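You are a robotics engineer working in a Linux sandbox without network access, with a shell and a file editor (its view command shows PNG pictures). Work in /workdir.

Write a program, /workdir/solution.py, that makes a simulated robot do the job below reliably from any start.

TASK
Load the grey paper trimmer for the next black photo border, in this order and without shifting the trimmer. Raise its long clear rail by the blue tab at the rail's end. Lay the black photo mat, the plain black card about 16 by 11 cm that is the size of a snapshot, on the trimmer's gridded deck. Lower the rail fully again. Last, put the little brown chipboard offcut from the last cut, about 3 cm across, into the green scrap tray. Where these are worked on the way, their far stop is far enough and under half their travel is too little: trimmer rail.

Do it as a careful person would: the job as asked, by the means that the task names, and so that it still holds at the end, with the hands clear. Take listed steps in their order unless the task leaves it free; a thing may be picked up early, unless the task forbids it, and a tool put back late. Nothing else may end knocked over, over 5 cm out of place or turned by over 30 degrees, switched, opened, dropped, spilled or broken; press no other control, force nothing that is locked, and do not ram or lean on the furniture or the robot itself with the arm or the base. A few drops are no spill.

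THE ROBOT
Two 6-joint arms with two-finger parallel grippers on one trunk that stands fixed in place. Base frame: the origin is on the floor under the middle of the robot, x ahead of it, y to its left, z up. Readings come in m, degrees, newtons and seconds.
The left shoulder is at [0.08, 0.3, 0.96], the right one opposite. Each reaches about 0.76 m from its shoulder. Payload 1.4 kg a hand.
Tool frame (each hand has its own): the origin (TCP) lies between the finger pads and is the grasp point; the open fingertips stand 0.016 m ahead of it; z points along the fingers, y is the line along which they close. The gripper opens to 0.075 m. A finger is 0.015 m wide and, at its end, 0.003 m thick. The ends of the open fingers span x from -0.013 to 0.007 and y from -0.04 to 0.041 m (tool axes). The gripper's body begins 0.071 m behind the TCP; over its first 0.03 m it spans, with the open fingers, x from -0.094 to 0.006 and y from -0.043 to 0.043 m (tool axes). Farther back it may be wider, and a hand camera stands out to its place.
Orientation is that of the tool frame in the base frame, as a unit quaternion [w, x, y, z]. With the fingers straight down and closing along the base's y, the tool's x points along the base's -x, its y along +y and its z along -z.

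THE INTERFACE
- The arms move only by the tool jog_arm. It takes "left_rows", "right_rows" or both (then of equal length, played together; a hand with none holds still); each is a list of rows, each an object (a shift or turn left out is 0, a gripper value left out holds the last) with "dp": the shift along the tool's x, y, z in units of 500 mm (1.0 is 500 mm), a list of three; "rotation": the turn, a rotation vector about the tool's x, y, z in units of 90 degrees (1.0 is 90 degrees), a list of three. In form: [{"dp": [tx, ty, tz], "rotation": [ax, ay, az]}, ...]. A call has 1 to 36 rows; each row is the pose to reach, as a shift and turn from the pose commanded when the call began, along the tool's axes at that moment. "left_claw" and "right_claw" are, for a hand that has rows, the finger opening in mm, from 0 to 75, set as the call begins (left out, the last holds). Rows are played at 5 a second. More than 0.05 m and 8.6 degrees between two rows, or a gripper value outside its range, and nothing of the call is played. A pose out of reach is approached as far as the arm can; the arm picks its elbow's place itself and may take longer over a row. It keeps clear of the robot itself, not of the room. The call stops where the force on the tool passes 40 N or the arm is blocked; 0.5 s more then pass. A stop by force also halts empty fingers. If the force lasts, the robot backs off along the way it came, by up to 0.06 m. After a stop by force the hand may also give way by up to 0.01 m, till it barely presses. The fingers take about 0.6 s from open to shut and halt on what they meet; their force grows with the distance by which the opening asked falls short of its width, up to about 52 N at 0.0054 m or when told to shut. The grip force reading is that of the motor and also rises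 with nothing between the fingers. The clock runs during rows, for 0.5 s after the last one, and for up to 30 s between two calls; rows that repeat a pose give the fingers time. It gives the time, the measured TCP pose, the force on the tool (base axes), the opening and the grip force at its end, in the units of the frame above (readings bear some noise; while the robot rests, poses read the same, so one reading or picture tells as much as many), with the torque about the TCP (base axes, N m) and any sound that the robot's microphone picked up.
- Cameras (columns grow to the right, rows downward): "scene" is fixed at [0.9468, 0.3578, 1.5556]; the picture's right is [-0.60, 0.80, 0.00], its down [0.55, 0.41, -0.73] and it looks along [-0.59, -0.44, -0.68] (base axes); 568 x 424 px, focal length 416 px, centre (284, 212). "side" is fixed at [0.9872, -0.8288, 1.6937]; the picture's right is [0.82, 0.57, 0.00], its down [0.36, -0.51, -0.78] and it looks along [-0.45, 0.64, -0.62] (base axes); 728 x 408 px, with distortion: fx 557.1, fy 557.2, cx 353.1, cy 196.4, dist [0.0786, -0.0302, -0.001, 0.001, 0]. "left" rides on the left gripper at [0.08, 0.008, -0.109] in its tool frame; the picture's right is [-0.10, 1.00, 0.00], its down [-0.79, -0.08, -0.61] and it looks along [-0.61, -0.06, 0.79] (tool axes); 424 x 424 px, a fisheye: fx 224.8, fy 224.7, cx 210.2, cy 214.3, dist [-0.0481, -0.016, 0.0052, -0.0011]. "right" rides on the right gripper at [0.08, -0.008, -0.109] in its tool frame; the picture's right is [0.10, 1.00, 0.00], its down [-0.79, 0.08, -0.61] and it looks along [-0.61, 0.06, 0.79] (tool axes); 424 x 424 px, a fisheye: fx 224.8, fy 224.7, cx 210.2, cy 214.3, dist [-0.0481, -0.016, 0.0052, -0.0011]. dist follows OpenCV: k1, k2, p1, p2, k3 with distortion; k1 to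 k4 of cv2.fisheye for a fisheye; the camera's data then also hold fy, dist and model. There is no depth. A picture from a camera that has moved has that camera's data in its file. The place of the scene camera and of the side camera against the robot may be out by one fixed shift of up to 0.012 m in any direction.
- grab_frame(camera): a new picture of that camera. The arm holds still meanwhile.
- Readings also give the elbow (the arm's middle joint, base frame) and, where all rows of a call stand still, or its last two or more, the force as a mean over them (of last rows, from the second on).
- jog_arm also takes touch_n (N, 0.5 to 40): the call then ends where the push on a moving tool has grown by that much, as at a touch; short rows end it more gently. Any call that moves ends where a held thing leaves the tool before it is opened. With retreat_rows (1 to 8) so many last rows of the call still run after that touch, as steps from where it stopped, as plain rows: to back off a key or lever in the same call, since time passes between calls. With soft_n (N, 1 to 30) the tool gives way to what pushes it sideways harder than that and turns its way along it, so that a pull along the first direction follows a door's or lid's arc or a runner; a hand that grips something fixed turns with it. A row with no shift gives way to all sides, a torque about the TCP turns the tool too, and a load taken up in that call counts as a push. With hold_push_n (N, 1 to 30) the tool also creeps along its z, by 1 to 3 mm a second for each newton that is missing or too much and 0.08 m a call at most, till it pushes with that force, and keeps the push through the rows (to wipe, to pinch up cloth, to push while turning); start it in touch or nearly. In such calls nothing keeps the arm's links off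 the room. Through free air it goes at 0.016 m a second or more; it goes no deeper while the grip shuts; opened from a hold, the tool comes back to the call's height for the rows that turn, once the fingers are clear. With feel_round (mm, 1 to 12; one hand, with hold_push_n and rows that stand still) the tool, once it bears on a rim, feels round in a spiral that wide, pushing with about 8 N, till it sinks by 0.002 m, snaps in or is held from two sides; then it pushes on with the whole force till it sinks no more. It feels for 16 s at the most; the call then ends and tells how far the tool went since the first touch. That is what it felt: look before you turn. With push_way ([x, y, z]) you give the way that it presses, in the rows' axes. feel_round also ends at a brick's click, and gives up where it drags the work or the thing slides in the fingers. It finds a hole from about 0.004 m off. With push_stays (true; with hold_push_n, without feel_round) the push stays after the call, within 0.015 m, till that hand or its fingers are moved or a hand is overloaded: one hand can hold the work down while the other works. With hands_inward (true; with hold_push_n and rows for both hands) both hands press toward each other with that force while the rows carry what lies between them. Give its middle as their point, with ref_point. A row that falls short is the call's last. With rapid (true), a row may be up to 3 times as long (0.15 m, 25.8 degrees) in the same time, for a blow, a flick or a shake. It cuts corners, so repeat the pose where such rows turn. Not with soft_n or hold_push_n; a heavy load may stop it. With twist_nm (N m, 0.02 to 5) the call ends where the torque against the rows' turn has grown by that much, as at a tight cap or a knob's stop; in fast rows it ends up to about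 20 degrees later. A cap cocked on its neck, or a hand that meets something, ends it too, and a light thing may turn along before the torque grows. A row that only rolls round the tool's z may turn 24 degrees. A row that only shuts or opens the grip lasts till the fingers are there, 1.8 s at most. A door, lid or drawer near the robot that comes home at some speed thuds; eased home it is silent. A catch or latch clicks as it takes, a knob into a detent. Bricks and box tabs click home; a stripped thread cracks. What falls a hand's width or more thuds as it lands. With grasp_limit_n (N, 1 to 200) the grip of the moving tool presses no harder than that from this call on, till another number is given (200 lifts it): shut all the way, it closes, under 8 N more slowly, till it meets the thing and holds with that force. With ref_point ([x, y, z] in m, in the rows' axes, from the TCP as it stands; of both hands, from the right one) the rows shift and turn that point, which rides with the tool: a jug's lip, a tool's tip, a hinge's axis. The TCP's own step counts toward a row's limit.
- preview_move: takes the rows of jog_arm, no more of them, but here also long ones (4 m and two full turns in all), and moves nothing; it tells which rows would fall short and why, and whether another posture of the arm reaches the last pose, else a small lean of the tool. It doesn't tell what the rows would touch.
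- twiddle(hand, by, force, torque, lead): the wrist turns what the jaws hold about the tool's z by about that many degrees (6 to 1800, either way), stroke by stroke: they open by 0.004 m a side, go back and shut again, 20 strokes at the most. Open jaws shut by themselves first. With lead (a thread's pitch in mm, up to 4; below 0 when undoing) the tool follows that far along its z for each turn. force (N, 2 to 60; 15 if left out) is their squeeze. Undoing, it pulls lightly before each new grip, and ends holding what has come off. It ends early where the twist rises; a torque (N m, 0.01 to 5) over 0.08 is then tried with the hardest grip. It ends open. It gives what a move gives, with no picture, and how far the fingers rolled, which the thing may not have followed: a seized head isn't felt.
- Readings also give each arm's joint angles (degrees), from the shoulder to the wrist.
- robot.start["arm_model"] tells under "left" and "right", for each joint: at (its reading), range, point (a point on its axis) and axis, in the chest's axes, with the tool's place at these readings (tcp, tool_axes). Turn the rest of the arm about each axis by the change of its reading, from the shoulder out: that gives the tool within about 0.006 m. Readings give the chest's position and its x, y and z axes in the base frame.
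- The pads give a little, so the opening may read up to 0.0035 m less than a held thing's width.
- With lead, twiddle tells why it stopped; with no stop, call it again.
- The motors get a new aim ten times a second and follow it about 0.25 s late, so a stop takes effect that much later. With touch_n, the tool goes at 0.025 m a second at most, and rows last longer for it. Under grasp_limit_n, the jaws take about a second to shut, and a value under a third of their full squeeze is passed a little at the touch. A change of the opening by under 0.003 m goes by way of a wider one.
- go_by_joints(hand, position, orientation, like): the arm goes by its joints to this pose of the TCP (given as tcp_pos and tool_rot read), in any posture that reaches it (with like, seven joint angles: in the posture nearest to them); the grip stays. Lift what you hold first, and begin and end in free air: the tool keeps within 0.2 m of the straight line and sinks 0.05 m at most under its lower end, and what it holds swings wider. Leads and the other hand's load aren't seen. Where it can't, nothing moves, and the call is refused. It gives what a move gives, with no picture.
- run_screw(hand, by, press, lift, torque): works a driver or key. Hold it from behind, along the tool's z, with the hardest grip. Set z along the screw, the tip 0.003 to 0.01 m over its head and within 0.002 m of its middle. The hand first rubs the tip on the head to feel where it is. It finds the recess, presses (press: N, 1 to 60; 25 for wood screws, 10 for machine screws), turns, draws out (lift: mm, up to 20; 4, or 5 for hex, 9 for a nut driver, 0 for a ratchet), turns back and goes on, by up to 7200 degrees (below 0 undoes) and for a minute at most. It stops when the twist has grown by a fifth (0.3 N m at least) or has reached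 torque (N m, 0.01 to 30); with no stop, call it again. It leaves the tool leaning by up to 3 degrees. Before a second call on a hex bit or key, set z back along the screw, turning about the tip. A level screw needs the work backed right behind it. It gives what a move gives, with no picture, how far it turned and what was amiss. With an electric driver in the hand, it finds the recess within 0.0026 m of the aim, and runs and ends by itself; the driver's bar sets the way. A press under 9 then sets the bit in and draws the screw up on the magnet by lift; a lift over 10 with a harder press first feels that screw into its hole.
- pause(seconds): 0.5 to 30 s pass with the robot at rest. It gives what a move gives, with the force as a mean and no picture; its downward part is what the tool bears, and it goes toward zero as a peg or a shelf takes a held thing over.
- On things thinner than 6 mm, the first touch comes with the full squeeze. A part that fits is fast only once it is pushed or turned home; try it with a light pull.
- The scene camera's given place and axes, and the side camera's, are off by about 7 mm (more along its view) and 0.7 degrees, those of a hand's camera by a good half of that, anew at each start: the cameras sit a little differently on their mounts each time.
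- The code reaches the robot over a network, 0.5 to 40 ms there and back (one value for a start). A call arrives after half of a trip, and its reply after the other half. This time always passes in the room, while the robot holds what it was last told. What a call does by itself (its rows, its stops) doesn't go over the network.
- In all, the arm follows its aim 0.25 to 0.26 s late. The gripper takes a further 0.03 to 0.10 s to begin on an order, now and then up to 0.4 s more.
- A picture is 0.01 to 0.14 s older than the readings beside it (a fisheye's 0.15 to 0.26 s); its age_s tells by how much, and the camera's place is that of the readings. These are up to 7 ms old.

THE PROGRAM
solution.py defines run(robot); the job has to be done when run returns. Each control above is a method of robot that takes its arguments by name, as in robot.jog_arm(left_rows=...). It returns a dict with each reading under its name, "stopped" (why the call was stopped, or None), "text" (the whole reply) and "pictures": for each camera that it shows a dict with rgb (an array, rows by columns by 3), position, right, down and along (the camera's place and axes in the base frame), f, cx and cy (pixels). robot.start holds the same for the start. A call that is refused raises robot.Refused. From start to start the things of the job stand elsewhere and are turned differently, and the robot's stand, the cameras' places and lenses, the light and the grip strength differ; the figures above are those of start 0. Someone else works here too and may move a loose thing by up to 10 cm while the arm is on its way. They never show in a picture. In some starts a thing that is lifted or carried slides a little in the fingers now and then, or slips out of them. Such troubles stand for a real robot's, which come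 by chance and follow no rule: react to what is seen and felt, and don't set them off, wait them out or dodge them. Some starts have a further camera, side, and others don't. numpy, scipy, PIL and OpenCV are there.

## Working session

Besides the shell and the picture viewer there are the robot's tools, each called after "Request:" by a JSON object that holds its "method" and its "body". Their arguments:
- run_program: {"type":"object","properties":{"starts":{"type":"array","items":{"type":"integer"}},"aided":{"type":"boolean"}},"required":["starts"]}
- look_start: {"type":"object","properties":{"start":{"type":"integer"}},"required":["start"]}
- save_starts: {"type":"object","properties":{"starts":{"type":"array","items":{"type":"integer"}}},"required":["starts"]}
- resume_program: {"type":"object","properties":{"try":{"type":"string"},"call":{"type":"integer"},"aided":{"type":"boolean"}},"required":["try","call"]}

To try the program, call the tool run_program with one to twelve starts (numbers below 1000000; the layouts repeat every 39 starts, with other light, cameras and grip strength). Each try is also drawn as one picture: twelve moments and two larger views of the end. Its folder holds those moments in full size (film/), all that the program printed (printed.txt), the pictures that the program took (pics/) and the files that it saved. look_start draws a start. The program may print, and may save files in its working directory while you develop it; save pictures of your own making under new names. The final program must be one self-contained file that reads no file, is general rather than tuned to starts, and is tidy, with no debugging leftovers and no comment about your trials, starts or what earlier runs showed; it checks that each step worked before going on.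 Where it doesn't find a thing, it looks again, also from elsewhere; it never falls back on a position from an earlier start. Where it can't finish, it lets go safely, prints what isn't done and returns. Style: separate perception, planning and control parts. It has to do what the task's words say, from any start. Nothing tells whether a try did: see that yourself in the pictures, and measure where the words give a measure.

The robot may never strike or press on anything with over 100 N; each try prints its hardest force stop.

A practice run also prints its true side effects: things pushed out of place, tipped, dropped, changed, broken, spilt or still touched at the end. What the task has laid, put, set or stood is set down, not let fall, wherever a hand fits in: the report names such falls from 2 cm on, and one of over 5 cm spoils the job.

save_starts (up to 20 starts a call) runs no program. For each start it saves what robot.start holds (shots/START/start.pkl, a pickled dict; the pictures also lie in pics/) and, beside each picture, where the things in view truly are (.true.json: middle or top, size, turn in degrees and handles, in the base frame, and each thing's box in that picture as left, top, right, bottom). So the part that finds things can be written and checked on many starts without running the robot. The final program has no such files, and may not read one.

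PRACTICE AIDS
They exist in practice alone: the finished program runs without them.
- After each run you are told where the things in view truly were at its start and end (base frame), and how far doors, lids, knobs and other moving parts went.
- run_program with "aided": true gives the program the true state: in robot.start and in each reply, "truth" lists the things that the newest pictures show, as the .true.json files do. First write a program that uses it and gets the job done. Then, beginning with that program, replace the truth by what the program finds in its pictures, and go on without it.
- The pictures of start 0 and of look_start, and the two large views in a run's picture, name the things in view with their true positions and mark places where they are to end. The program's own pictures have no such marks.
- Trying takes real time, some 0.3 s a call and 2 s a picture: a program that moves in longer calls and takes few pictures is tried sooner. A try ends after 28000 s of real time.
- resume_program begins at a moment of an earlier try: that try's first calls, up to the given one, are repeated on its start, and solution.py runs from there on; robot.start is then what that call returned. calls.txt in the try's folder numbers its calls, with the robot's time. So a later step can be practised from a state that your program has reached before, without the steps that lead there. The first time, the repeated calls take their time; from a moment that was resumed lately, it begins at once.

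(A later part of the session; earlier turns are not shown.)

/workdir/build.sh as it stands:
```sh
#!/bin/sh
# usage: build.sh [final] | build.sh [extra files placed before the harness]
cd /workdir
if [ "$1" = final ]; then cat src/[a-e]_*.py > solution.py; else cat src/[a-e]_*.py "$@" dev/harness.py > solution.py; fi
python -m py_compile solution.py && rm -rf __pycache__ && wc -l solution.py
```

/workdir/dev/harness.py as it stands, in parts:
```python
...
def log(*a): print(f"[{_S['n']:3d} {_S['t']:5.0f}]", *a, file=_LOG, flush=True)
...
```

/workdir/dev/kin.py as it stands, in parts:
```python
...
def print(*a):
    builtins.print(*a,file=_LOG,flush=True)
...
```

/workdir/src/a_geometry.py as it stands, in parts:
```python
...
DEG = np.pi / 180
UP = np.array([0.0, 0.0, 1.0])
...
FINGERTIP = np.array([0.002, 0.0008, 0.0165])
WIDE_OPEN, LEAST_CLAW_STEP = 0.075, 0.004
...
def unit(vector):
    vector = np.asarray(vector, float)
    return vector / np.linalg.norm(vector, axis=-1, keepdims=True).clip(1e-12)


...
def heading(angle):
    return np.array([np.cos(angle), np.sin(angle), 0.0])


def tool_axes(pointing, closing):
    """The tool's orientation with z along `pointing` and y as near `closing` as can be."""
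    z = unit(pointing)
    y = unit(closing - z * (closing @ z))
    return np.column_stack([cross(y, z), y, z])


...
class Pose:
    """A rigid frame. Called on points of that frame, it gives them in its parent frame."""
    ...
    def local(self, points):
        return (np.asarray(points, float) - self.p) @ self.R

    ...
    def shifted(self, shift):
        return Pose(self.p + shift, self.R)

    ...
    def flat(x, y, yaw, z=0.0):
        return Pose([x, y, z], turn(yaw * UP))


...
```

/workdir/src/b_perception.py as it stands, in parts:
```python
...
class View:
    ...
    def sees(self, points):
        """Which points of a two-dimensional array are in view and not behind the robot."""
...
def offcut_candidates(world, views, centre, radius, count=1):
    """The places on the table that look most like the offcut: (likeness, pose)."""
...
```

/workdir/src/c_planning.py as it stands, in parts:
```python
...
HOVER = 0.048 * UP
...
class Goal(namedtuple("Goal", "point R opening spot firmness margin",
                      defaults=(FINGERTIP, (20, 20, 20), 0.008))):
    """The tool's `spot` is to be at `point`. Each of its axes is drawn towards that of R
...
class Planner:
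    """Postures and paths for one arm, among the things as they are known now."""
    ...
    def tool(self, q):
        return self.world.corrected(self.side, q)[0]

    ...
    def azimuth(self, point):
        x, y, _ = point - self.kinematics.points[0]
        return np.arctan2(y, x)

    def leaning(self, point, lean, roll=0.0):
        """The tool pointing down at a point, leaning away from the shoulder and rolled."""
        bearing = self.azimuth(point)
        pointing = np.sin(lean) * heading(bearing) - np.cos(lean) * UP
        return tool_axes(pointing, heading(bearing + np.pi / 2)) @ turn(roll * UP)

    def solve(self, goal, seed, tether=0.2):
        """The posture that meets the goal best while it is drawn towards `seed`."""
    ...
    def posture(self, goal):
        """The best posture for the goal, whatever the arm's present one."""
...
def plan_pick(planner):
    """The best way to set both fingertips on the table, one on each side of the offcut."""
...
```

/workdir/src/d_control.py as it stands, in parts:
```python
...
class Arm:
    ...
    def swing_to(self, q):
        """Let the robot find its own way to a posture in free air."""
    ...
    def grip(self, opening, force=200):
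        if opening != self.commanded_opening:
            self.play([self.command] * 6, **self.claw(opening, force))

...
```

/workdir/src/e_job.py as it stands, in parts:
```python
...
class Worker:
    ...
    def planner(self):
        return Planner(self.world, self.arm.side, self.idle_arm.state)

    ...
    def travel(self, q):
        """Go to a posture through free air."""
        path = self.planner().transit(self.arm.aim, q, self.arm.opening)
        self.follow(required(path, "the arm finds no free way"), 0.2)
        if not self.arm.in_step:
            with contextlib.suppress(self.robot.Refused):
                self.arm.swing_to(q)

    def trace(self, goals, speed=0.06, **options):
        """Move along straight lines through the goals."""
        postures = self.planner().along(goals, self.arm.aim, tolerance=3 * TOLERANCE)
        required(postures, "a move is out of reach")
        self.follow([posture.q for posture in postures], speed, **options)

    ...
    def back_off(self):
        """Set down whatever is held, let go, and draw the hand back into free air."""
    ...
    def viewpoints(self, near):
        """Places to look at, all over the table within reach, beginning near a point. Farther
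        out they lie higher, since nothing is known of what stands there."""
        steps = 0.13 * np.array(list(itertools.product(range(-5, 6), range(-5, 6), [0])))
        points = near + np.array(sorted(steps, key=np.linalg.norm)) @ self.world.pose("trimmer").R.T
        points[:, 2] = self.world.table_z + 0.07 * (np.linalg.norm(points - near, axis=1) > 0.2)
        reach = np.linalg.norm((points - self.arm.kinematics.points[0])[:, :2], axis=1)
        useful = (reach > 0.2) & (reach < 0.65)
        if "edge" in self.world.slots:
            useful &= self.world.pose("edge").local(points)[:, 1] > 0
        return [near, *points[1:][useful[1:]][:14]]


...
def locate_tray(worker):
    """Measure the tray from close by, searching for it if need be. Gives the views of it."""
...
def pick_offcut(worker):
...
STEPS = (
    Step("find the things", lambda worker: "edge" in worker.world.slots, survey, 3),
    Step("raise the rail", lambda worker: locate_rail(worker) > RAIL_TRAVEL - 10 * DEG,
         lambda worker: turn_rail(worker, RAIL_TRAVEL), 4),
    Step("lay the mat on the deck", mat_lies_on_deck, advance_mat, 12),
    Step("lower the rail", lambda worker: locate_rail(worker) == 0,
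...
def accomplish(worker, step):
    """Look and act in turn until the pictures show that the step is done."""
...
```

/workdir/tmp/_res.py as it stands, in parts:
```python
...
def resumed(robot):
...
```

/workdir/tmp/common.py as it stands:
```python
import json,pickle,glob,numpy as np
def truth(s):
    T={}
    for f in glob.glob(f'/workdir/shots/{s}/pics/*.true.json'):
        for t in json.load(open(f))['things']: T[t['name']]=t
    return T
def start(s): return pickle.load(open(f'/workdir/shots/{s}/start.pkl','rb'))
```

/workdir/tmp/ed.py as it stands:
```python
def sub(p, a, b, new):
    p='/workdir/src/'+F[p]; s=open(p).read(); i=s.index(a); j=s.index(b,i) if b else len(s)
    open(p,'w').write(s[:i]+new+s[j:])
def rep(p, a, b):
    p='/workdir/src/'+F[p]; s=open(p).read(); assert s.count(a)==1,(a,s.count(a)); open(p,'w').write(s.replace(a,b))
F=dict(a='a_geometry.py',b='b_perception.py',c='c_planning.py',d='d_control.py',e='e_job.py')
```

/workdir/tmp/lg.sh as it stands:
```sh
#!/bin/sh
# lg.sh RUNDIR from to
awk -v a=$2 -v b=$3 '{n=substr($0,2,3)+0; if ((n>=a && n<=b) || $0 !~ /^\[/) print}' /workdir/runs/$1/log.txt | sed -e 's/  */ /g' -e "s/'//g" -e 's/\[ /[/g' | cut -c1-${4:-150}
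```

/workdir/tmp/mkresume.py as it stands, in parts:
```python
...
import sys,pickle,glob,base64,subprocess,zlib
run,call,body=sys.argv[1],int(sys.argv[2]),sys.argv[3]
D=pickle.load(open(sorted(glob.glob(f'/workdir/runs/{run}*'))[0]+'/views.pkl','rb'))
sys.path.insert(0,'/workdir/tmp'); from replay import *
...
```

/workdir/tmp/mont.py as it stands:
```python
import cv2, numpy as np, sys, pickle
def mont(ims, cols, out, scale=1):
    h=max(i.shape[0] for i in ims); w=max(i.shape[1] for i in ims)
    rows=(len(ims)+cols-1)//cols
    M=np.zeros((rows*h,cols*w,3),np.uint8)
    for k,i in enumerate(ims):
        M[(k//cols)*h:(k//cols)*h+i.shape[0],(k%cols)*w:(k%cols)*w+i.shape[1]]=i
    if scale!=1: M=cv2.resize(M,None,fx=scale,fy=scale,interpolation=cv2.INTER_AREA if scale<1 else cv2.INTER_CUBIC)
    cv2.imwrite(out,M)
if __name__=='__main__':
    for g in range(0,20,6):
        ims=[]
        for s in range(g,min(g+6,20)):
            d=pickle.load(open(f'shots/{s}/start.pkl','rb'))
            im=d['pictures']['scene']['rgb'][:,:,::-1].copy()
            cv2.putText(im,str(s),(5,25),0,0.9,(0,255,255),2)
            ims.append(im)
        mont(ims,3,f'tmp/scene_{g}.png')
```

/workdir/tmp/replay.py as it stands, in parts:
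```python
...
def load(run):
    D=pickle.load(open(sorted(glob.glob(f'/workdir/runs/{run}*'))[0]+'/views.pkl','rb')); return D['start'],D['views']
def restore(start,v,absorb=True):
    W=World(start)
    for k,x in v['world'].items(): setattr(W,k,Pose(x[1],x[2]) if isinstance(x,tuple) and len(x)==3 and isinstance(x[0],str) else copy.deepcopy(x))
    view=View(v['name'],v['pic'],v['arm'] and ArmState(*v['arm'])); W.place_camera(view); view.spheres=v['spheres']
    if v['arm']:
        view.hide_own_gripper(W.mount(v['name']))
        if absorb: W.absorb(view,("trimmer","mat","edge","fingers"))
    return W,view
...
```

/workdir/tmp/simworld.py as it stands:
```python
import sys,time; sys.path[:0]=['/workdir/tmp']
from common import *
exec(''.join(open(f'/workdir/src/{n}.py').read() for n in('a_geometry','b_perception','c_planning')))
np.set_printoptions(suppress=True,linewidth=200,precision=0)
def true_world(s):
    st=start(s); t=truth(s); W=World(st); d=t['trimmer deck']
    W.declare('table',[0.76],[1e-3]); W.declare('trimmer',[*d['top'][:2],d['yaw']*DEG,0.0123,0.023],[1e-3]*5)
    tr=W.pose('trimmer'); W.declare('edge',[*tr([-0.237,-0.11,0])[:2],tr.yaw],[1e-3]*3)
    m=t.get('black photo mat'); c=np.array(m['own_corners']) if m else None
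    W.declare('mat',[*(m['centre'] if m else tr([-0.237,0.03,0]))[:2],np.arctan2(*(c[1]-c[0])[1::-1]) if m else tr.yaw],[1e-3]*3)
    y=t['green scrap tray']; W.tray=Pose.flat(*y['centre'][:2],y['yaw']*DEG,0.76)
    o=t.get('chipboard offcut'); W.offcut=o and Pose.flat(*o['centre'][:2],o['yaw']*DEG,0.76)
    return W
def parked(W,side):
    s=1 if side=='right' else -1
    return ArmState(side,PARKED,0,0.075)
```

```bash
cd /workdir/tmp; grep -n "find_offcut_in_tray" ../runs/048_start281/log.txt | head -2; cat > b2.py <<'E'
def run(robot):
    w=resumed(robot); w.arm.swing_to(w.arm.q); W=w.world
    def get():
        for _ in range(4):
            try: pick_offcut(w); log("RESULT picked"); return True
            except Setback: w.back_off(); locate_tray(w)
    for (x,y,yaw) in ((0.712,0.30,0),(0.664,0.254,0.7),(0.735,0.25,0),(0.69,0.26,-0.4)):
        if not get(): return
        old=Pose([0.616,0.282,W.table_z],W.offcut.R); p=np.array([x,y,W.table_z])
        P=w.planner(); g=Goal(p+0.003*UP,tool_axes(-UP,heading(P.azimuth(p)+np.pi/2+yaw)),0.025,FINGERTIP,(0,20,2),0.01)
        w.travel(P.posture(g.shifted(HOVER)).q); w.trace([g.shifted(HOVER),g],0.03); w.arm.grip(0.035); w.trace([g,g.shifted(HOVER)])
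        W.offcut=old; locate_tray(w)
    accomplish(w,STEPS[-1])
E
```

```text
144:[ 96   272]    find_offcut_in_tray => False 0.1s
194:[130   353]    find_offcut_in_tray => True 0.0s
```

```bash
cd /workdir/tmp; python mkresume.py 048_start281 96 b2.py
```

```text
1982 solution.py
```

Request:
{"method": "resume_program", "body": {"try": "048_start281", "call": 96, "aided": true}}

```text
start 281: the program ran to its end; ended at 889 s after 279 calls; force stops 0; side effects: none; picture: runs/050_start281/film.png
truly, at the start (base frame, m): trimmer rail middle [0.631, -0.037, 0.774], turned to -0.0 degrees (shut 0.0, open 100.0); black photo mat middle [0.453, 0.198, 0.762], its own corners [[0.358, 0.219, 0.76], [0.467, 0.102, 0.76], [0.547, 0.177, 0.76], [0.438, 0.294, 0.76]], 100% lying open; trimmer deck top [0.599, 0.009, 0.771], turned -45.0 degrees; chipboard offcut middle [0.616, 0.282, 0.761], turned -5.0 degrees; green scrap tray middle [0.556, 0.346, 0.775], turned 39.0 degrees; beach snapshot middle [0.318, 0.361, 0.762], its own corners [[0.227, 0.372, 0.76], [0.342, 0.272, 0.76], [0.409, 0.349, 0.76], [0.294, 0.449, 0.761]], 100% lying open; hills snapshot middle [0.463, 0.463, 0.762], its own corners [[0.375, 0.485, 0.76], [0.476, 0.373, 0.76], [0.552, 0.441, 0.76], [0.45, 0.554, 0.76]], 100% lying open; swing-out ruler middle [0.532, 0.098, 0.768], turned to 0.0 degrees (shut 0.0, open 90.0); rubber brayer middle [0.424, 0.601, 0.772], turned -42.0 degrees; journal card middle [0.548, 0.598, 0.761], its own corners [[0.486, 0.585, 0.76], [0.542, 0.534, 0.76], [0.61, 0.61, 0.76], [0.554, 0.661, 0.76]], 100% lying open; paper trimmer middle [0.598, 0.015, 0.77], turned -45.0 degrees; fern card middle [0.756, 0.331, 0.763], its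 own corners [[0.706, 0.291, 0.76], [0.779, 0.272, 0.763], [0.805, 0.37, 0.762], [0.732, 0.39, 0.76]], 100% lying open; rubber roller middle [0.474, 0.658, 0.776], turned to -0.1 degrees (shut 0.0, open 360.0); narrow black mat middle [0.633, 0.583, 0.761], its own corners [[0.551, 0.516, 0.76], [0.572, 0.497, 0.76], [0.715, 0.65, 0.76], [0.694, 0.67, 0.76]], 100% lying open; width stop middle [0.725, 0.117, 0.779], slid to 0.0 (shut 0.0, open 0.09)
truly, at the end (base frame, m): trimmer rail middle [0.631, -0.037, 0.774], turned to 0.2 degrees (shut 0.0, open 100.0); black photo mat middle [0.603, 0.006, 0.772], its own corners [[0.621, 0.101, 0.774], [0.508, -0.012, 0.77], [0.585, -0.09, 0.77], [0.699, 0.023, 0.774]], 100% lying open; trimmer deck top [0.599, 0.009, 0.771], turned -45.0 degrees; chipboard offcut middle [0.717, 0.298, 0.763], turned -13.0 degrees; green scrap tray middle [0.556, 0.346, 0.775], turned 39.0 degrees; hills snapshot middle [0.463, 0.463, 0.762], its own corners [[0.375, 0.485, 0.76], [0.476, 0.373, 0.76], [0.552, 0.441, 0.76], [0.45, 0.554, 0.76]], 100% lying open; beach snapshot middle [0.318, 0.361, 0.762], its own corners [[0.227, 0.372, 0.76], [0.342, 0.272, 0.76], [0.409, 0.349, 0.76], [0.294, 0.449, 0.761]], 100% lying open; fern card middle [0.754, 0.33, 0.762], its own corners [[0.707, 0.287, 0.76], [0.782, 0.273, 0.763], [0.801, 0.373, 0.761], [0.727, 0.388, 0.76]], 100% lying open; journal card middle [0.548, 0.598, 0.761], its own corners [[0.486, 0.585, 0.76], [0.542, 0.534, 0.76], [0.61, 0.61, 0.76], [0.554, 0.661, 0.76]], 100% lying open; swing-out ruler middle [0.532, 0.097, 0.768], turned to 0.0 degrees (shut 0.0, open 90.0); rubber brayer middle [0.424, 0.601, 0.772], turned -42.0 degrees; narrow black mat middle [0.633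, 0.583, 0.761], its own corners [[0.551, 0.516, 0.76], [0.572, 0.497, 0.76], [0.715, 0.65, 0.76], [0.694, 0.67, 0.76]], 100% lying open; width stop middle [0.725, 0.117, 0.779], slid to 0.0 (shut 0.0, open 0.09); rubber roller middle [0.474, 0.658, 0.776], turned to -0.1 degrees (shut 0.0, open 360.0); black feather die-cut middle [0.828, 0.334, 0.763], turned -25.0 degrees; black compass die-cut middle [0.862, 0.343, 0.763], turned -48.0 degrees
truly, parts that move: trimmer rail turns from 0 (shut) to 100 (open) degrees: -0 at the start, -0 to 98.7 on the way, 0.2 at the end; swing-out ruler turns from 0 (shut) to 90 (open) degrees: 0 at the start, 0 to 0 on the way, 0 at the end; rubber roller turns from 0 (shut) to 360 (open) degrees: -0.1 at the start, -0.1 to -0.1 on the way, -0.1 at the end; width stop slides from 0 (shut) to 90 (open) mm: 0 at the start, 0 to 0 on the way, 0 at the end; embosser lever turns from -9 (shut) to 0 (open) degrees: -9 at the start, -9 to -9 on the way, -9 at the end; top paper chest drawer slides from 0 (shut) to 335 (open) mm: 0 at the start, 0 to 0 on the way, 0 at the end
```

```bash
cd /workdir; grep -E "TRUE chip|SETBACK|STOP|RESULT|plan_pick" runs/050_start281/log.txt | sed -e 's/  */ /g' -e "s/'//g" | cut -c1-170 | head -20; tmp/lg.sh 050_start281 22 50 130 | grep -E "cand|travel"; cat tmp/m.py
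```

```text
[ 3 276] TRUE chipboard offcut {centre: [0.616, 0.282, 0.761], yaw: -5.0, tilt: 0}
[ 13 300] plan_pick => (1.588, [0.1 1.1 0.8 0.9 1.6 0. ], G90) 4.1s
[ 21 322] RESULT picked
[ 29 346] TRUE chipboard offcut {centre: [0.717, 0.298, 0.763], yaw: -13.0, tilt: 8}
[ 87 480] SETBACK the offcut was not found
[146 597] SETBACK the offcut was not found
[207 731] SETBACK the offcut was not found
[272 878] SETBACK the offcut was not found
[22 324] travel l tip [-120.4 294. 56.3] miss [2.6 3. 5. ] F [0.7, -0.6, 1.8] w 13.0 5.4 
[27 344] locate_tray>look_at>travel l tip [-294.7 181.7 97.2] miss [-1.2 -1.2 -1.4] F [7.6, -0.5, -0.3] w 35.0 0.0 
[32 349] pick_offcut>locate_offcut>look_at>travel l tip [-208.3 189. 74.2] miss [1.9 1.1 -1.8] F [-4.3, 0.1, -0.8] w 75.0 0.1 
[33 349] offcut_candidates => ((0.037, P[-328.4 246. ] 175), (0.035, P[-327. 271.4] 185)) 1.7s
[34 354] offcut>inspect_for_offcut>look_at>travel l tip [-334.6 229.3 62.4] miss [0.3 0.8 -1.6] F [4.5, 0.0, -0.6] w 75.0 0.1 
[35 354] offcut_candidates => ((0.013, P[-332.6 277.1] 90)) 0.7s
[36 356] offcut>inspect_for_offcut>look_at>travel l tip [-334.1 254.5 64.7] miss [-1. 0.5 0.5] F [-13.4, -4.2, -0.1] w 75.0 0.0 
[37 356] offcut_candidates => ((0.020, P[-348.5 286.6] 87)) 0.9s
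[38 360] pick_offcut>locate_offcut>look_at>travel l tip [-333. 182.8 75.3] miss [-0.1 -0.7 -1.6] F [4.2, 1.3, -0.3] w 75.0 0.2 
[39 360] offcut_candidates => ((0.027, P[-256.3 73.4] 175), (0.026, P[-235.1 94.5] 185)) 1.5s
[40 364] pick_offcut>locate_offcut>look_at>travel l tip [-213.4 63.4 76.4] miss [-1.2 -2. -0.7] F [-4.3, 0.3, -0.7] w 75.0 0.1 
[41 364] offcut_candidates => ((0.029, P[-256.3 72.1] 175), (0.027, P[-146.1 -36.8] 105)) 1.8s
[42 368] pick_offcut>locate_offcut>look_at>travel l tip [-339.8 60.8 77.1] miss [-1.4 1.5 0.1] F [3.4, 0.2, 0.0] w 75.0 0.1 
[43 368] offcut_candidates => ((0.029, P[-358.8 47.4] 185), (0.028, P[-342.4 125.8] 155)) 1.7s
[44 374] pick_offcut>locate_offcut>look_at>travel l tip [-332.3 303.6 72.9] miss [-1.2 -0.3 -0.6] F [-6.4, -1.5, -0.2] w 75.0 0.0 
[45 374] offcut_candidates => ((0.029, P[-507.9 339.2] 115), (0.026, P[-338.9 368. ] 175)) 1.9s
[46 379] pick_offcut>locate_offcut>look_at>travel l tip [-88. 63.5 73.9] miss [3.6 -1.2 1.6] F [5.7, -1.7, 0.9] w 75.0 0.0 
[47 379] offcut_candidates => ((0.033, P[-131.9 175.6] 95), (0.023, P[-167.3 83.7] 105)) 1.7s
[48 384] offcut>inspect_for_offcut>look_at>travel l tip [-152.5 154.3 66.7] miss [-0.8 -0.8 -5.8] F [3.8, -0.6, -0.1] w 75.0 0.1 
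[49 384] offcut_candidates => ((0.026, P[-147.3 192.4] 114)) 0.9s
[50 388] pick_offcut>locate_offcut>look_at>travel l tip [-453.4 180.6 146.1] miss [0.4 2.5 -0.8] F [4.8, 2.1, 0.6] w 75.0 0.0 
import sys,glob,cv2,pickle,numpy as np
sys.path.insert(0,'/workdir/tmp')
from mont import mont
run=sorted(glob.glob(f'/workdir/runs/{sys.argv[1]}*'))[0]; cols=int(sys.argv[2]); sc=float(sys.argv[3])
V=pickle.load(open(run+'/views.pkl','rb'))['views']
sel=[]
for a in sys.argv[4:]:
    if a in('left','right','scene','side'): sel+=[v for v in V if v['name']==a]
    elif '-' in a:
        x,y=map(int,a.split('-')); sel+=[v for v in V if x<=v['n']<=y and v['name']=='left']
    else: sel+=[v for v in V if v['n']==int(a)]
ims=[]
for v in sel:
    im=(255*(v['pic']['rgb'][...,::-1]/255)**0.7).astype(np.uint8).copy()
    cv2.putText(im,f"{v['n']} {v['name']}",(3,14),0,0.5,(0,255,255),1); ims.append(im)
mont(ims,cols,'/workdir/tmp/a.png',sc)
```

```bash
cd /workdir; python tmp/m.py 050_start281 3 1 33 47 49
```

```text
(no output)
```

View /workdir/tmp/a.png

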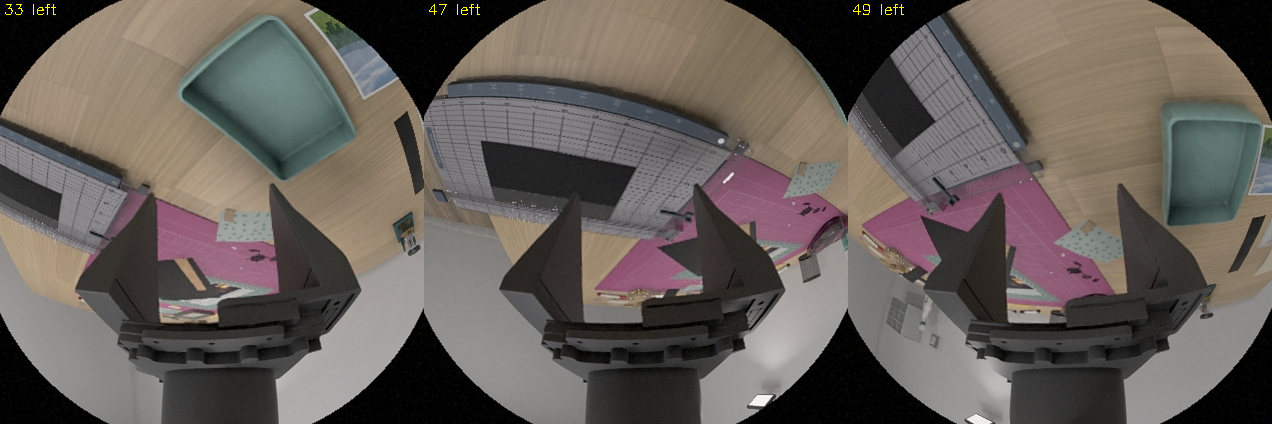

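```bash
cd /workdir/tmp; sed -i 's/((0.712,0.30,0),(0.664,0.254,0.7),(0.735,0.25,0),(0.69,0.26,-0.4))/((0.664,0.254,0.7),(0.68,0.32,-0.6),(0.70,0.43,0.3),(0.735,0.225,0))/' b2.py; python mkresume.py 048_start281 96 b2.py
```

```text
1982 solution.py
```

Request:
{"method": "resume_program", "body": {"try": "048_start281", "call": 96, "aided": true}}

```text
start 281: the program ran to its end; ended at 1646 s after 601 calls; force stops 0; side effects: none; picture: runs/051_start281/film.png
truly, at the start (base frame, m): trimmer rail middle [0.631, -0.037, 0.774], turned to -0.0 degrees (shut 0.0, open 100.0); black photo mat middle [0.453, 0.198, 0.762], its own corners [[0.358, 0.219, 0.76], [0.467, 0.102, 0.76], [0.547, 0.177, 0.76], [0.438, 0.294, 0.76]], 100% lying open; trimmer deck top [0.599, 0.009, 0.771], turned -45.0 degrees; chipboard offcut middle [0.616, 0.282, 0.761], turned -5.0 degrees; green scrap tray middle [0.556, 0.346, 0.775], turned 39.0 degrees; beach snapshot middle [0.318, 0.361, 0.762], its own corners [[0.227, 0.372, 0.76], [0.342, 0.272, 0.76], [0.409, 0.349, 0.76], [0.294, 0.449, 0.761]], 100% lying open; hills snapshot middle [0.463, 0.463, 0.762], its own corners [[0.375, 0.485, 0.76], [0.476, 0.373, 0.76], [0.552, 0.441, 0.76], [0.45, 0.554, 0.76]], 100% lying open; swing-out ruler middle [0.532, 0.098, 0.768], turned to 0.0 degrees (shut 0.0, open 90.0); rubber brayer middle [0.424, 0.601, 0.772], turned -42.0 degrees; journal card middle [0.548, 0.598, 0.761], its own corners [[0.486, 0.585, 0.76], [0.542, 0.534, 0.76], [0.61, 0.61, 0.76], [0.554, 0.661, 0.76]], 100% lying open; paper trimmer middle [0.598, 0.015, 0.77], turned -45.0 degrees; fern card middle [0.756, 0.331, 0.763], its own corners [[0.706, 0.291, 0.76],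 [0.779, 0.272, 0.763], [0.805, 0.37, 0.762], [0.732, 0.39, 0.76]], 100% lying open; rubber roller middle [0.474, 0.658, 0.776], turned to -0.1 degrees (shut 0.0, open 360.0); narrow black mat middle [0.633, 0.583, 0.761], its own corners [[0.551, 0.516, 0.76], [0.572, 0.497, 0.76], [0.715, 0.65, 0.76], [0.694, 0.67, 0.76]], 100% lying open; width stop middle [0.725, 0.117, 0.779], slid to 0.0 (shut 0.0, open 0.09)
truly, at the end (base frame, m): trimmer rail middle [0.631, -0.037, 0.774], turned to 0.2 degrees (shut 0.0, open 100.0); black photo mat middle [0.603, 0.006, 0.772], its own corners [[0.621, 0.101, 0.774], [0.508, -0.012, 0.77], [0.585, -0.09, 0.77], [0.699, 0.023, 0.774]], 100% lying open; trimmer deck top [0.599, 0.009, 0.771], turned -45.0 degrees; chipboard offcut middle [0.739, 0.228, 0.763], turned -9.0 degrees; green scrap tray middle [0.556, 0.346, 0.775], turned 39.0 degrees; hills snapshot middle [0.463, 0.463, 0.762], its own corners [[0.375, 0.485, 0.76], [0.476, 0.373, 0.76], [0.552, 0.441, 0.76], [0.45, 0.554, 0.76]], 100% lying open; beach snapshot middle [0.318, 0.361, 0.762], its own corners [[0.227, 0.372, 0.76], [0.342, 0.272, 0.76], [0.409, 0.349, 0.76], [0.294, 0.449, 0.761]], 100% lying open; fern card middle [0.756, 0.331, 0.763], its own corners [[0.706, 0.291, 0.76], [0.779, 0.272, 0.763], [0.805, 0.37, 0.762], [0.732, 0.39, 0.76]], 100% lying open; journal card middle [0.548, 0.598, 0.761], its own corners [[0.486, 0.585, 0.76], [0.542, 0.534, 0.76], [0.61, 0.61, 0.76], [0.554, 0.661, 0.76]], 100% lying open; swing-out ruler middle [0.532, 0.097, 0.768], turned to 0.0 degrees (shut 0.0, open 90.0); rubber brayer middle [0.424, 0.601, 0.772], turned -42.0 degrees; narrow black mat middle [0.633, 0.583, 0.761], its own corners [[0.551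, 0.516, 0.76], [0.572, 0.497, 0.76], [0.715, 0.65, 0.76], [0.694, 0.67, 0.76]], 100% lying open; width stop middle [0.725, 0.117, 0.779], slid to 0.0 (shut 0.0, open 0.09); black feather die-cut middle [0.828, 0.334, 0.763], turned -25.0 degrees; rubber roller middle [0.474, 0.658, 0.776], turned to -0.1 degrees (shut 0.0, open 360.0); black compass die-cut middle [0.862, 0.343, 0.763], turned -48.0 degrees
truly, parts that move: trimmer rail turns from 0 (shut) to 100 (open) degrees: -0 at the start, -0 to 0.2 on the way, 0.2 at the end; swing-out ruler turns from 0 (shut) to 90 (open) degrees: 0 at the start, 0 to 0 on the way, 0 at the end; rubber roller turns from 0 (shut) to 360 (open) degrees: -0.1 at the start, -0.1 to -0.1 on the way, -0.1 at the end; width stop slides from 0 (shut) to 90 (open) mm: 0 at the start, 0 to 0 on the way, 0 at the end; embosser lever turns from -9 (shut) to 0 (open) degrees: -9 at the start, -9 to -9 on the way, -9 at the end; top paper chest drawer slides from 0 (shut) to 335 (open) mm: 0 at the start, 0 to 0 on the way, 0 at the end
^^^^^^^^^^^^^
  File "solution.py", line 1906, in run
    accomplish(w,STEPS[-1])
    ~~~~~~~~~~^^^^^^^^^^^^^
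  File "solution.py", line 1869, in accomplish
    raise trouble
  File "solution.py", line 1865, in accomplish
    step.act(worker)
    ~~~~~~~~^^^^^^^^
  File "solution.py", line 1827, in bin_offcut
    pick_offcut(worker)
    ~~~~~~~~~~~^^^^^^^^
  File "solution.py", line 1812, in pick_offcut
    locate_offcut(worker)
    ~~~~~~~~~~~~~^^^^^^^^
  File "solution.py", line 1666, in locate_offcut
    raise Setback("the offcut was not found")
<run_path>.Setback: the offcut was not found
```

```bash
cd /workdir; grep -E "TRUE chip|SETBACK|STOP|RESULT|plan_pick" runs/051_start281/log.txt | sed -e 's/  */ /g' -e "s/'//g" | cut -c1-170 | head -40
```

```text
[ 3 276] TRUE chipboard offcut {centre: [0.616, 0.282, 0.761], yaw: -5.0, tilt: 0}
[ 13 300] plan_pick => (1.582, [0.1 1.1 0.8 0.9 1.6 0. ], G90) 3.1s
[ 21 320] RESULT picked
[ 28 336] TRUE chipboard offcut {centre: [0.672, 0.257, 0.761], yaw: 31.0, tilt: 0}
[ 36 348] plan_pick => (3.042, [0.2 1.2 0.7 0.7 2.1 0.6], G90) 2.4s
[ 44 370] RESULT picked
[ 51 389] TRUE chipboard offcut {centre: [0.685, 0.323, 0.761], yaw: -35.0, tilt: 0}
[ 59 402] plan_pick => (3.731, [-0.1 1.2 0.8 0.6 1.3 -0.4], G90) 3.5s
[ 67 424] RESULT picked
[ 74 440] TRUE chipboard offcut {centre: [0.704, 0.429, 0.761], yaw: 24.0, tilt: 0}
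[ 82 453] plan_pick => (3.384, [-0.1 1.2 0.8 0.4 1.8 0.2], G90) 2.8s
[ 90 475] RESULT picked
[ 97 493] TRUE chipboard offcut {centre: [0.739, 0.228, 0.763], yaw: -9.0, tilt: 0}
[151 607] SETBACK the offcut was not found
[212 754] SETBACK the offcut was not found
[279 908] SETBACK the offcut was not found
[346 1057] SETBACK the offcut was not found
[407 1191] SETBACK the offcut was not found
[470 1339] SETBACK the offcut was not found
[533 1490] SETBACK the offcut was not found
[594 1635] SETBACK the offcut was not found
```

```bash
cd /workdir; cat > tmp/o1.py <<'E'
from replay import *
start,V=load('051_start281'); s0,_=load('048_start281'); p=np.array([0.739,0.228,0.762])
for v in V:
    if v['name']=='left' and 97<v['n']<152:
        W,view=restore(s0,v); 
        t=Pose.flat(0.599,0.009,-45*DEG,0.771); q=W.pose('trimmer')(t.local(p))
        l,pose=offcut_candidates(W,[view],q,0.015)[0]
        r=view.pose.p-q
        print(v['n'],v['where'][-30:],round(l,3),(pose.p-q)[:2]*1e3,view.sees(q[None,None])[0],'d',round(np.linalg.norm(r),2),'sharp',round(0.045*r[2]/np.linalg.norm(r)**3,2))
E
cd tmp; python o1.py | head -14; python m.py 051_start281 3 1 101 
```

```text
101 locate_tray>look_at>glance 0.0 [-27. -27.] [False] d 0.39 sharp 0.16
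105 t>locate_offcut>look_at>glance 0.023 [5.  0.5] [ True] d 0.32 sharp 0.23
107 pect_for_offcut>look_at>glance 0.0 [-27. -27.] [ True] d 0.36 sharp 0.16
109 pect_for_offcut>look_at>glance 0.0 [-27. -27.] [ True] d 0.35 sharp 0.18
111 t>locate_offcut>look_at>glance 0.0 [-27. -27.] [False] d 0.41 sharp 0.11
113 t>locate_offcut>look_at>glance 0.0 [-27. -27.] [False] d 0.38 sharp 0.13
115 t>locate_offcut>look_at>glance 0.0 [-27. -27.] [ True] d 0.48 sharp 0.07
117 t>locate_offcut>look_at>glance 0.0 [-27. -27.] [ True] d 0.37 sharp 0.13
119 t>locate_offcut>look_at>glance 0.026 [6. 0.] [ True] d 0.31 sharp 0.23
121 t>locate_offcut>look_at>glance 0.0 [-27. -27.] [ True] d 0.53 sharp 0.07
123 pect_for_offcut>look_at>glance 0.0 [-27. -27.] [False] d 0.49 sharp 0.06
125 t>locate_offcut>look_at>glance 0.0 [-27. -27.] [ True] d 0.49 sharp 0.09
127 t>locate_offcut>look_at>glance 0.0 [-27. -27.] [False] d 0.59 sharp 0.05
129 pect_for_offcut>look_at>glance 0.0 [-27. -27.] [False] d 0.64 sharp 0.03
```

View /workdir/tmp/a.png

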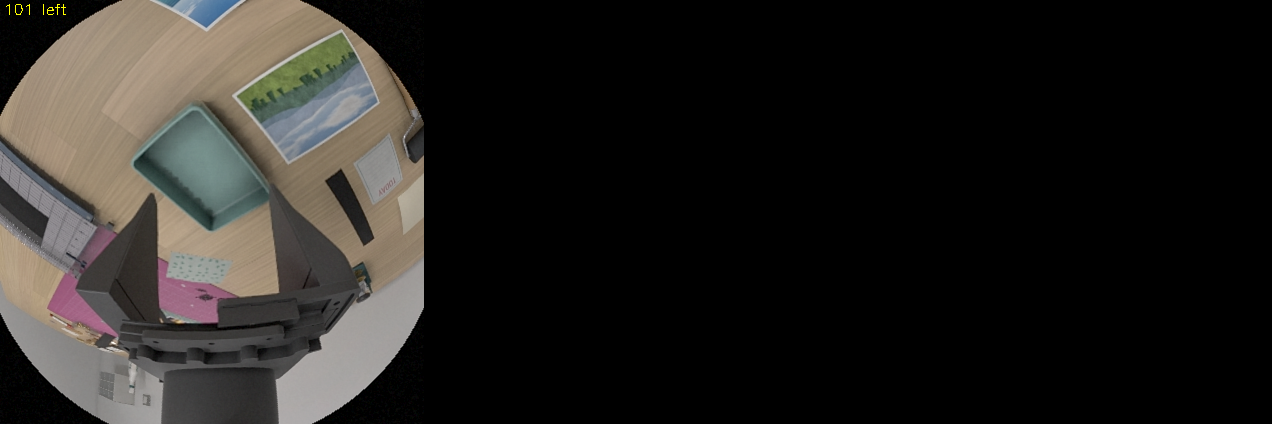

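```bash
cd /workdir/tmp; python - <<'E'
from ed import *
rep('e','(reach > 0.2) & (reach < 0.65)','(reach > 0.2) & (reach < 0.72)')
open('b3.py','w').write('''
def run(robot):
    w=resumed(robot); w.arm.swing_to(w.arm.q); W=w.world
    accomplish(w,STEPS[-1]._replace(tries=2))
''')
s=open('mkresume.py').read()
s=s.replace("run,call,body=sys.argv[1],int(sys.argv[2]),sys.argv[3]\n","run,call,body=sys.argv[1],int(sys.argv[2]),sys.argv[3]\n").replace("sys.path.insert(0,","if len(sys.argv)>4: D['start']=pickle.load(open(f'/workdir/runs/{sys.argv[4]}/views.pkl','rb'))['start']\nsys.path.insert(0,")
open('mkresume.py','w').write(s)
E
sed -n '95,99p;195,200p' ../runs/051_start281/calls.txt; python mkresume.py 051_start281 101 b3.py 048_start281
```

```text
95 272.4 s grab_frame
96 272.5 s grab_frame
97 273.2 s go_by_joints
98 275.6 s jog_arm
99 275.6 s grab_frame
195 493.2 s grab_frame
196 495.6 s jog_arm
197 495.6 s grab_frame
198 495.8 s grab_frame
199 495.8 s grab_frame
200 498.8 s jog_arm
1973 solution.py
```

Request:
{"method": "resume_program", "body": {"try": "051_start281", "call": 199, "aided": true}}

```text
start 281: the program ran to its end; ended at 591 s after 44 calls; force stops 0; side effects: none; picture: runs/052_start281/film.png
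truly, at the start (base frame, m): trimmer rail middle [0.631, -0.037, 0.774], turned to -0.0 degrees (shut 0.0, open 100.0); black photo mat middle [0.453, 0.198, 0.762], its own corners [[0.358, 0.219, 0.76], [0.467, 0.102, 0.76], [0.547, 0.177, 0.76], [0.438, 0.294, 0.76]], 100% lying open; trimmer deck top [0.599, 0.009, 0.771], turned -45.0 degrees; chipboard offcut middle [0.616, 0.282, 0.761], turned -5.0 degrees; green scrap tray middle [0.556, 0.346, 0.775], turned 39.0 degrees; beach snapshot middle [0.318, 0.361, 0.762], its own corners [[0.227, 0.372, 0.76], [0.342, 0.272, 0.76], [0.409, 0.349, 0.76], [0.294, 0.449, 0.761]], 100% lying open; hills snapshot middle [0.463, 0.463, 0.762], its own corners [[0.375, 0.485, 0.76], [0.476, 0.373, 0.76], [0.552, 0.441, 0.76], [0.45, 0.554, 0.76]], 100% lying open; swing-out ruler middle [0.532, 0.098, 0.768], turned to 0.0 degrees (shut 0.0, open 90.0); rubber brayer middle [0.424, 0.601, 0.772], turned -42.0 degrees; journal card middle [0.548, 0.598, 0.761], its own corners [[0.486, 0.585, 0.76], [0.542, 0.534, 0.76], [0.61, 0.61, 0.76], [0.554, 0.661, 0.76]], 100% lying open; paper trimmer middle [0.598, 0.015, 0.77], turned -45.0 degrees; fern card middle [0.756, 0.331, 0.763], its own corners [[0.706, 0.291, 0.76], [0.779, 0.272, 0.763], [0.805, 0.37, 0.762], [0.732, 0.39, 0.76]], 100% lying open; rubber roller middle [0.474, 0.658, 0.776], turned to -0.1 degrees (shut 0.0, open 360.0); narrow black mat middle [0.633, 0.583, 0.761], its own corners [[0.551, 0.516, 0.76], [0.572, 0.497, 0.76], [0.715, 0.65, 0.76], [0.694, 0.67, 0.76]], 100% lying open; width stop middle [0.725, 0.117, 0.779], slid to 0.0 (shut 0.0, open 0.09)
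truly, at the end (base frame, m): trimmer rail middle [0.631, -0.037, 0.774], turned to 0.1 degrees (shut 0.0, open 100.0); black photo mat middle [0.603, 0.006, 0.772], its own corners [[0.621, 0.101, 0.774], [0.508, -0.012, 0.77], [0.585, -0.09, 0.77], [0.699, 0.023, 0.774]], 100% lying open; trimmer deck top [0.599, 0.009, 0.771], turned -45.0 degrees; chipboard offcut middle [0.547, 0.347, 0.765], turned 10.0 degrees; green scrap tray middle [0.556, 0.346, 0.775], turned 39.0 degrees; hills snapshot middle [0.463, 0.463, 0.762], its own corners [[0.375, 0.485, 0.76], [0.476, 0.373, 0.76], [0.552, 0.441, 0.76], [0.45, 0.554, 0.76]], 100% lying open; beach snapshot middle [0.318, 0.361, 0.762], its own corners [[0.227, 0.372, 0.76], [0.342, 0.272, 0.76], [0.409, 0.349, 0.76], [0.294, 0.449, 0.761]], 100% lying open; fern card middle [0.756, 0.331, 0.763], its own corners [[0.706, 0.291, 0.76], [0.779, 0.272, 0.763], [0.805, 0.37, 0.762], [0.732, 0.39, 0.76]], 100% lying open; journal card middle [0.548, 0.598, 0.761], its own corners [[0.486, 0.585, 0.76], [0.542, 0.534, 0.76], [0.61, 0.61, 0.76], [0.554, 0.661, 0.76]], 100% lying open; swing-out ruler middle [0.532, 0.097, 0.768], turned to 0.0 degrees (shut 0.0, open 90.0); rubber brayer middle [0.424, 0.601, 0.772], turned -42.0 degrees; narrow black mat middle [0.633, 0.583, 0.761], its own corners [[0.551, 0.516, 0.76], [0.572, 0.497, 0.76], [0.715, 0.65, 0.76], [0.694, 0.67, 0.76]], 100% lying open; width stop middle [0.725, 0.117, 0.779], slid to 0.0 (shut 0.0, open 0.09); black feather die-cut middle [0.828, 0.334, 0.763], turned -25.0 degrees; rubber roller middle [0.474, 0.658, 0.776], turned to -0.1 degrees (shut 0.0, open 360.0); black compass die-cut middle [0.862, 0.343, 0.763], turned -48.0 degrees
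truly, parts that move: trimmer rail turns from 0 (shut) to 100 (open) degrees: -0 at the start, -0 to 0.2 on the way, 0.1 at the end; swing-out ruler turns from 0 (shut) to 90 (open) degrees: 0 at the start, 0 to 0 on the way, 0 at the end; rubber roller turns from 0 (shut) to 360 (open) degrees: -0.1 at the start, -0.1 to -0.1 on the way, -0.1 at the end; width stop slides from 0 (shut) to 90 (open) mm: 0 at the start, 0 to 0 on the way, 0 at the end; embosser lever turns from -9 (shut) to 0 (open) degrees: -9 at the start, -9 to -9 on the way, -9 at the end
```

```bash
cd /workdir; grep -E "TRUE chip|SETBACK|STOP|RESULT|plan_pick|cand" runs/052_start281/log.txt | sed -e 's/  */ /g' -e "s/'//g" | cut -c1-130 | head -40
```

```text
[ 3 498] TRUE chipboard offcut {centre: [0.737, 0.228, 0.763], yaw: -10.0, tilt: 0}
[ 7 502] offcut_candidates => ((0.043, P[-328.1 246.2] 175), (0.039, P[-326.7 271.6] 185)) 1.8s
[ 9 507] offcut_candidates => ((0.008, P[-332. 276.9] 45)) 0.9s
[ 11 510] offcut_candidates => ((0.019, P[-349.3 285.8] 87)) 0.9s
[ 13 514] offcut_candidates => ((0.026, P[-261.1 74. ] 165), (0.025, P[-347.3 157.6] 95)) 1.4s
[ 15 518] offcut_candidates => ((0.028, P[-257.5 72.3] 175), (0.026, P[-233.4 93.4] 185)) 1.8s
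[ 17 522] offcut_candidates => ((0.035, P[-324.1 272.9] 175), (0.030, P[-53.3 254.7] 45)) 1.9s
[ 19 527] offcut_candidates => ((0.048, P[-54.6 258. ] 45), (0.026, P[-145.9 192.4] 115)) 1.9s
[ 21 532] offcut_candidates => ((0.055, P[-55. 256.9] 45)) 0.9s
[ 23 537] offcut_candidates => ((0.053, P[-53.2 256.5] 45)) 1.7s
[ 23 537] plan_pick => (4.093, [0.2 1.2 0.7 0.3 1.7 0.1], G90) 3.7s
[ 25 545] offcut_candidates => ((0.072, P[-54.6 258.6] 213)) 0.9s
[ 34 577] TRUE chipboard offcut {centre: [0.546, 0.347, 0.804], yaw: 9.0, tilt: 2}
[ 42 591] TRUE chipboard offcut {centre: [0.547, 0.347, 0.765], yaw: 10.0, tilt: 0}
```

```bash
cd /workdir/tmp; cat > t_peek.py <<'E'
from simworld import *
W=true_world(6); W.rail_angle=0; P=Planner(W,'left',parked(W,'right')); o=W.offcut
for p in ([0.133,0.429],[0.15,0.42],[0.1,0.425],[0.08,0.44],[0.15,0.39],[0.116,0.415]):
    p=np.r_[p,0.76]; W.offcut=Pose(p,o.R); k=plan_pick(P); out=f"{p*1e3} "
    if k: s=P.solve(k.goal,k.q); out+=f"pick {np.degrees(s.q)} lean{np.degrees(np.arccos(-P.tool(s.q).R[2,2])):.0f}"
    else:
        for m in (0.01,0.004):
          b=min((P.posture(Goal(p,tool_axes(-UP,heading(a)),0.03,FINGERTIP,(0,120,2),m)) for a in np.arange(0,6.28,0.52)),key=lambda s:s.miss*2e3+s.cost)
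          out+=f" best miss{b.miss*1e3:.1f} cost{b.cost:.1f} {np.degrees(b.q)}"
    for roll in (0,):
        g=Goal(p,P.leaning(p,-40*DEG,roll),WIDE_OPEN,W.mounts['left'](0.21*unit([0,-1,1])),(5,5,5),0.04); s=P.posture(g); e=(P.tool(s.q)@W.mounts['left']).p-p
        out+=f" | peek {s.feasible} {s.cost:.1f} el{np.degrees(np.arcsin(unit(e)[2])):.0f}"
    print(out)
E
python t_peek.py
```

```text
[133. 429. 760.]  best miss3.4 cost26.1 [-74.  27. 134.  39.  83.  15.] best miss0.0 cost0.5 [-72.  26. 135.  39.  84.  16.] | peek True 6.9 el63
[150. 420. 760.]  best miss2.2 cost3.2 [-43.  36. 125.  48.  96. -12.] best miss0.0 cost0.8 [-42.  32. 129.  44.  96. -12.] | peek True 6.2 el62
[100. 425. 760.]  best miss2.8 cost1.3 [-80.  34. 129.  46.  86.   7.] best miss0.0 cost0.9 [-80.  31. 132.  44.  86.   8.] | peek True 11.7 el56
[ 80. 440. 760.]  best miss0.0 cost0.2 [-84.  18. 142.  32.  89.   4.] best miss0.0 cost0.1 [-84.  13. 147.  28.  89.   5.] | peek True 7.3 el61
[150. 390. 760.]  best miss4.0 cost1.2 [-21.  32. 134.  42. 101. -19.] best miss0.0 cost1.1 [-22.  31. 135.  41. 101. -20.] | peek True 10.7 el63
[116. 415. 760.]  best miss8.9 cost1.6 [-77.  35. 129.  46.  84.  11.] best miss3.5 cost1.5 [-77.  37. 128.  47.  84.  10.] | peek True 9.1 el63
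```

```bash
cd /workdir; ./build.sh; cat > tmp/sum.sh <<'E'
#!/bin/sh
# sum.sh RUNPREFIX : setbacks, stops, trimmer drift
for d in /workdir/runs/$1_*; do echo "== $(basename $d) $(tail -1 $d/log.txt)"; grep -E "SETBACK|STOP|Traceback" $d/log.txt | sed -e 's/  */ /g' | cut -c1-200 | head -6; done
E
chmod +x tmp/sum.sh
```

```text
1958 solution.py
```

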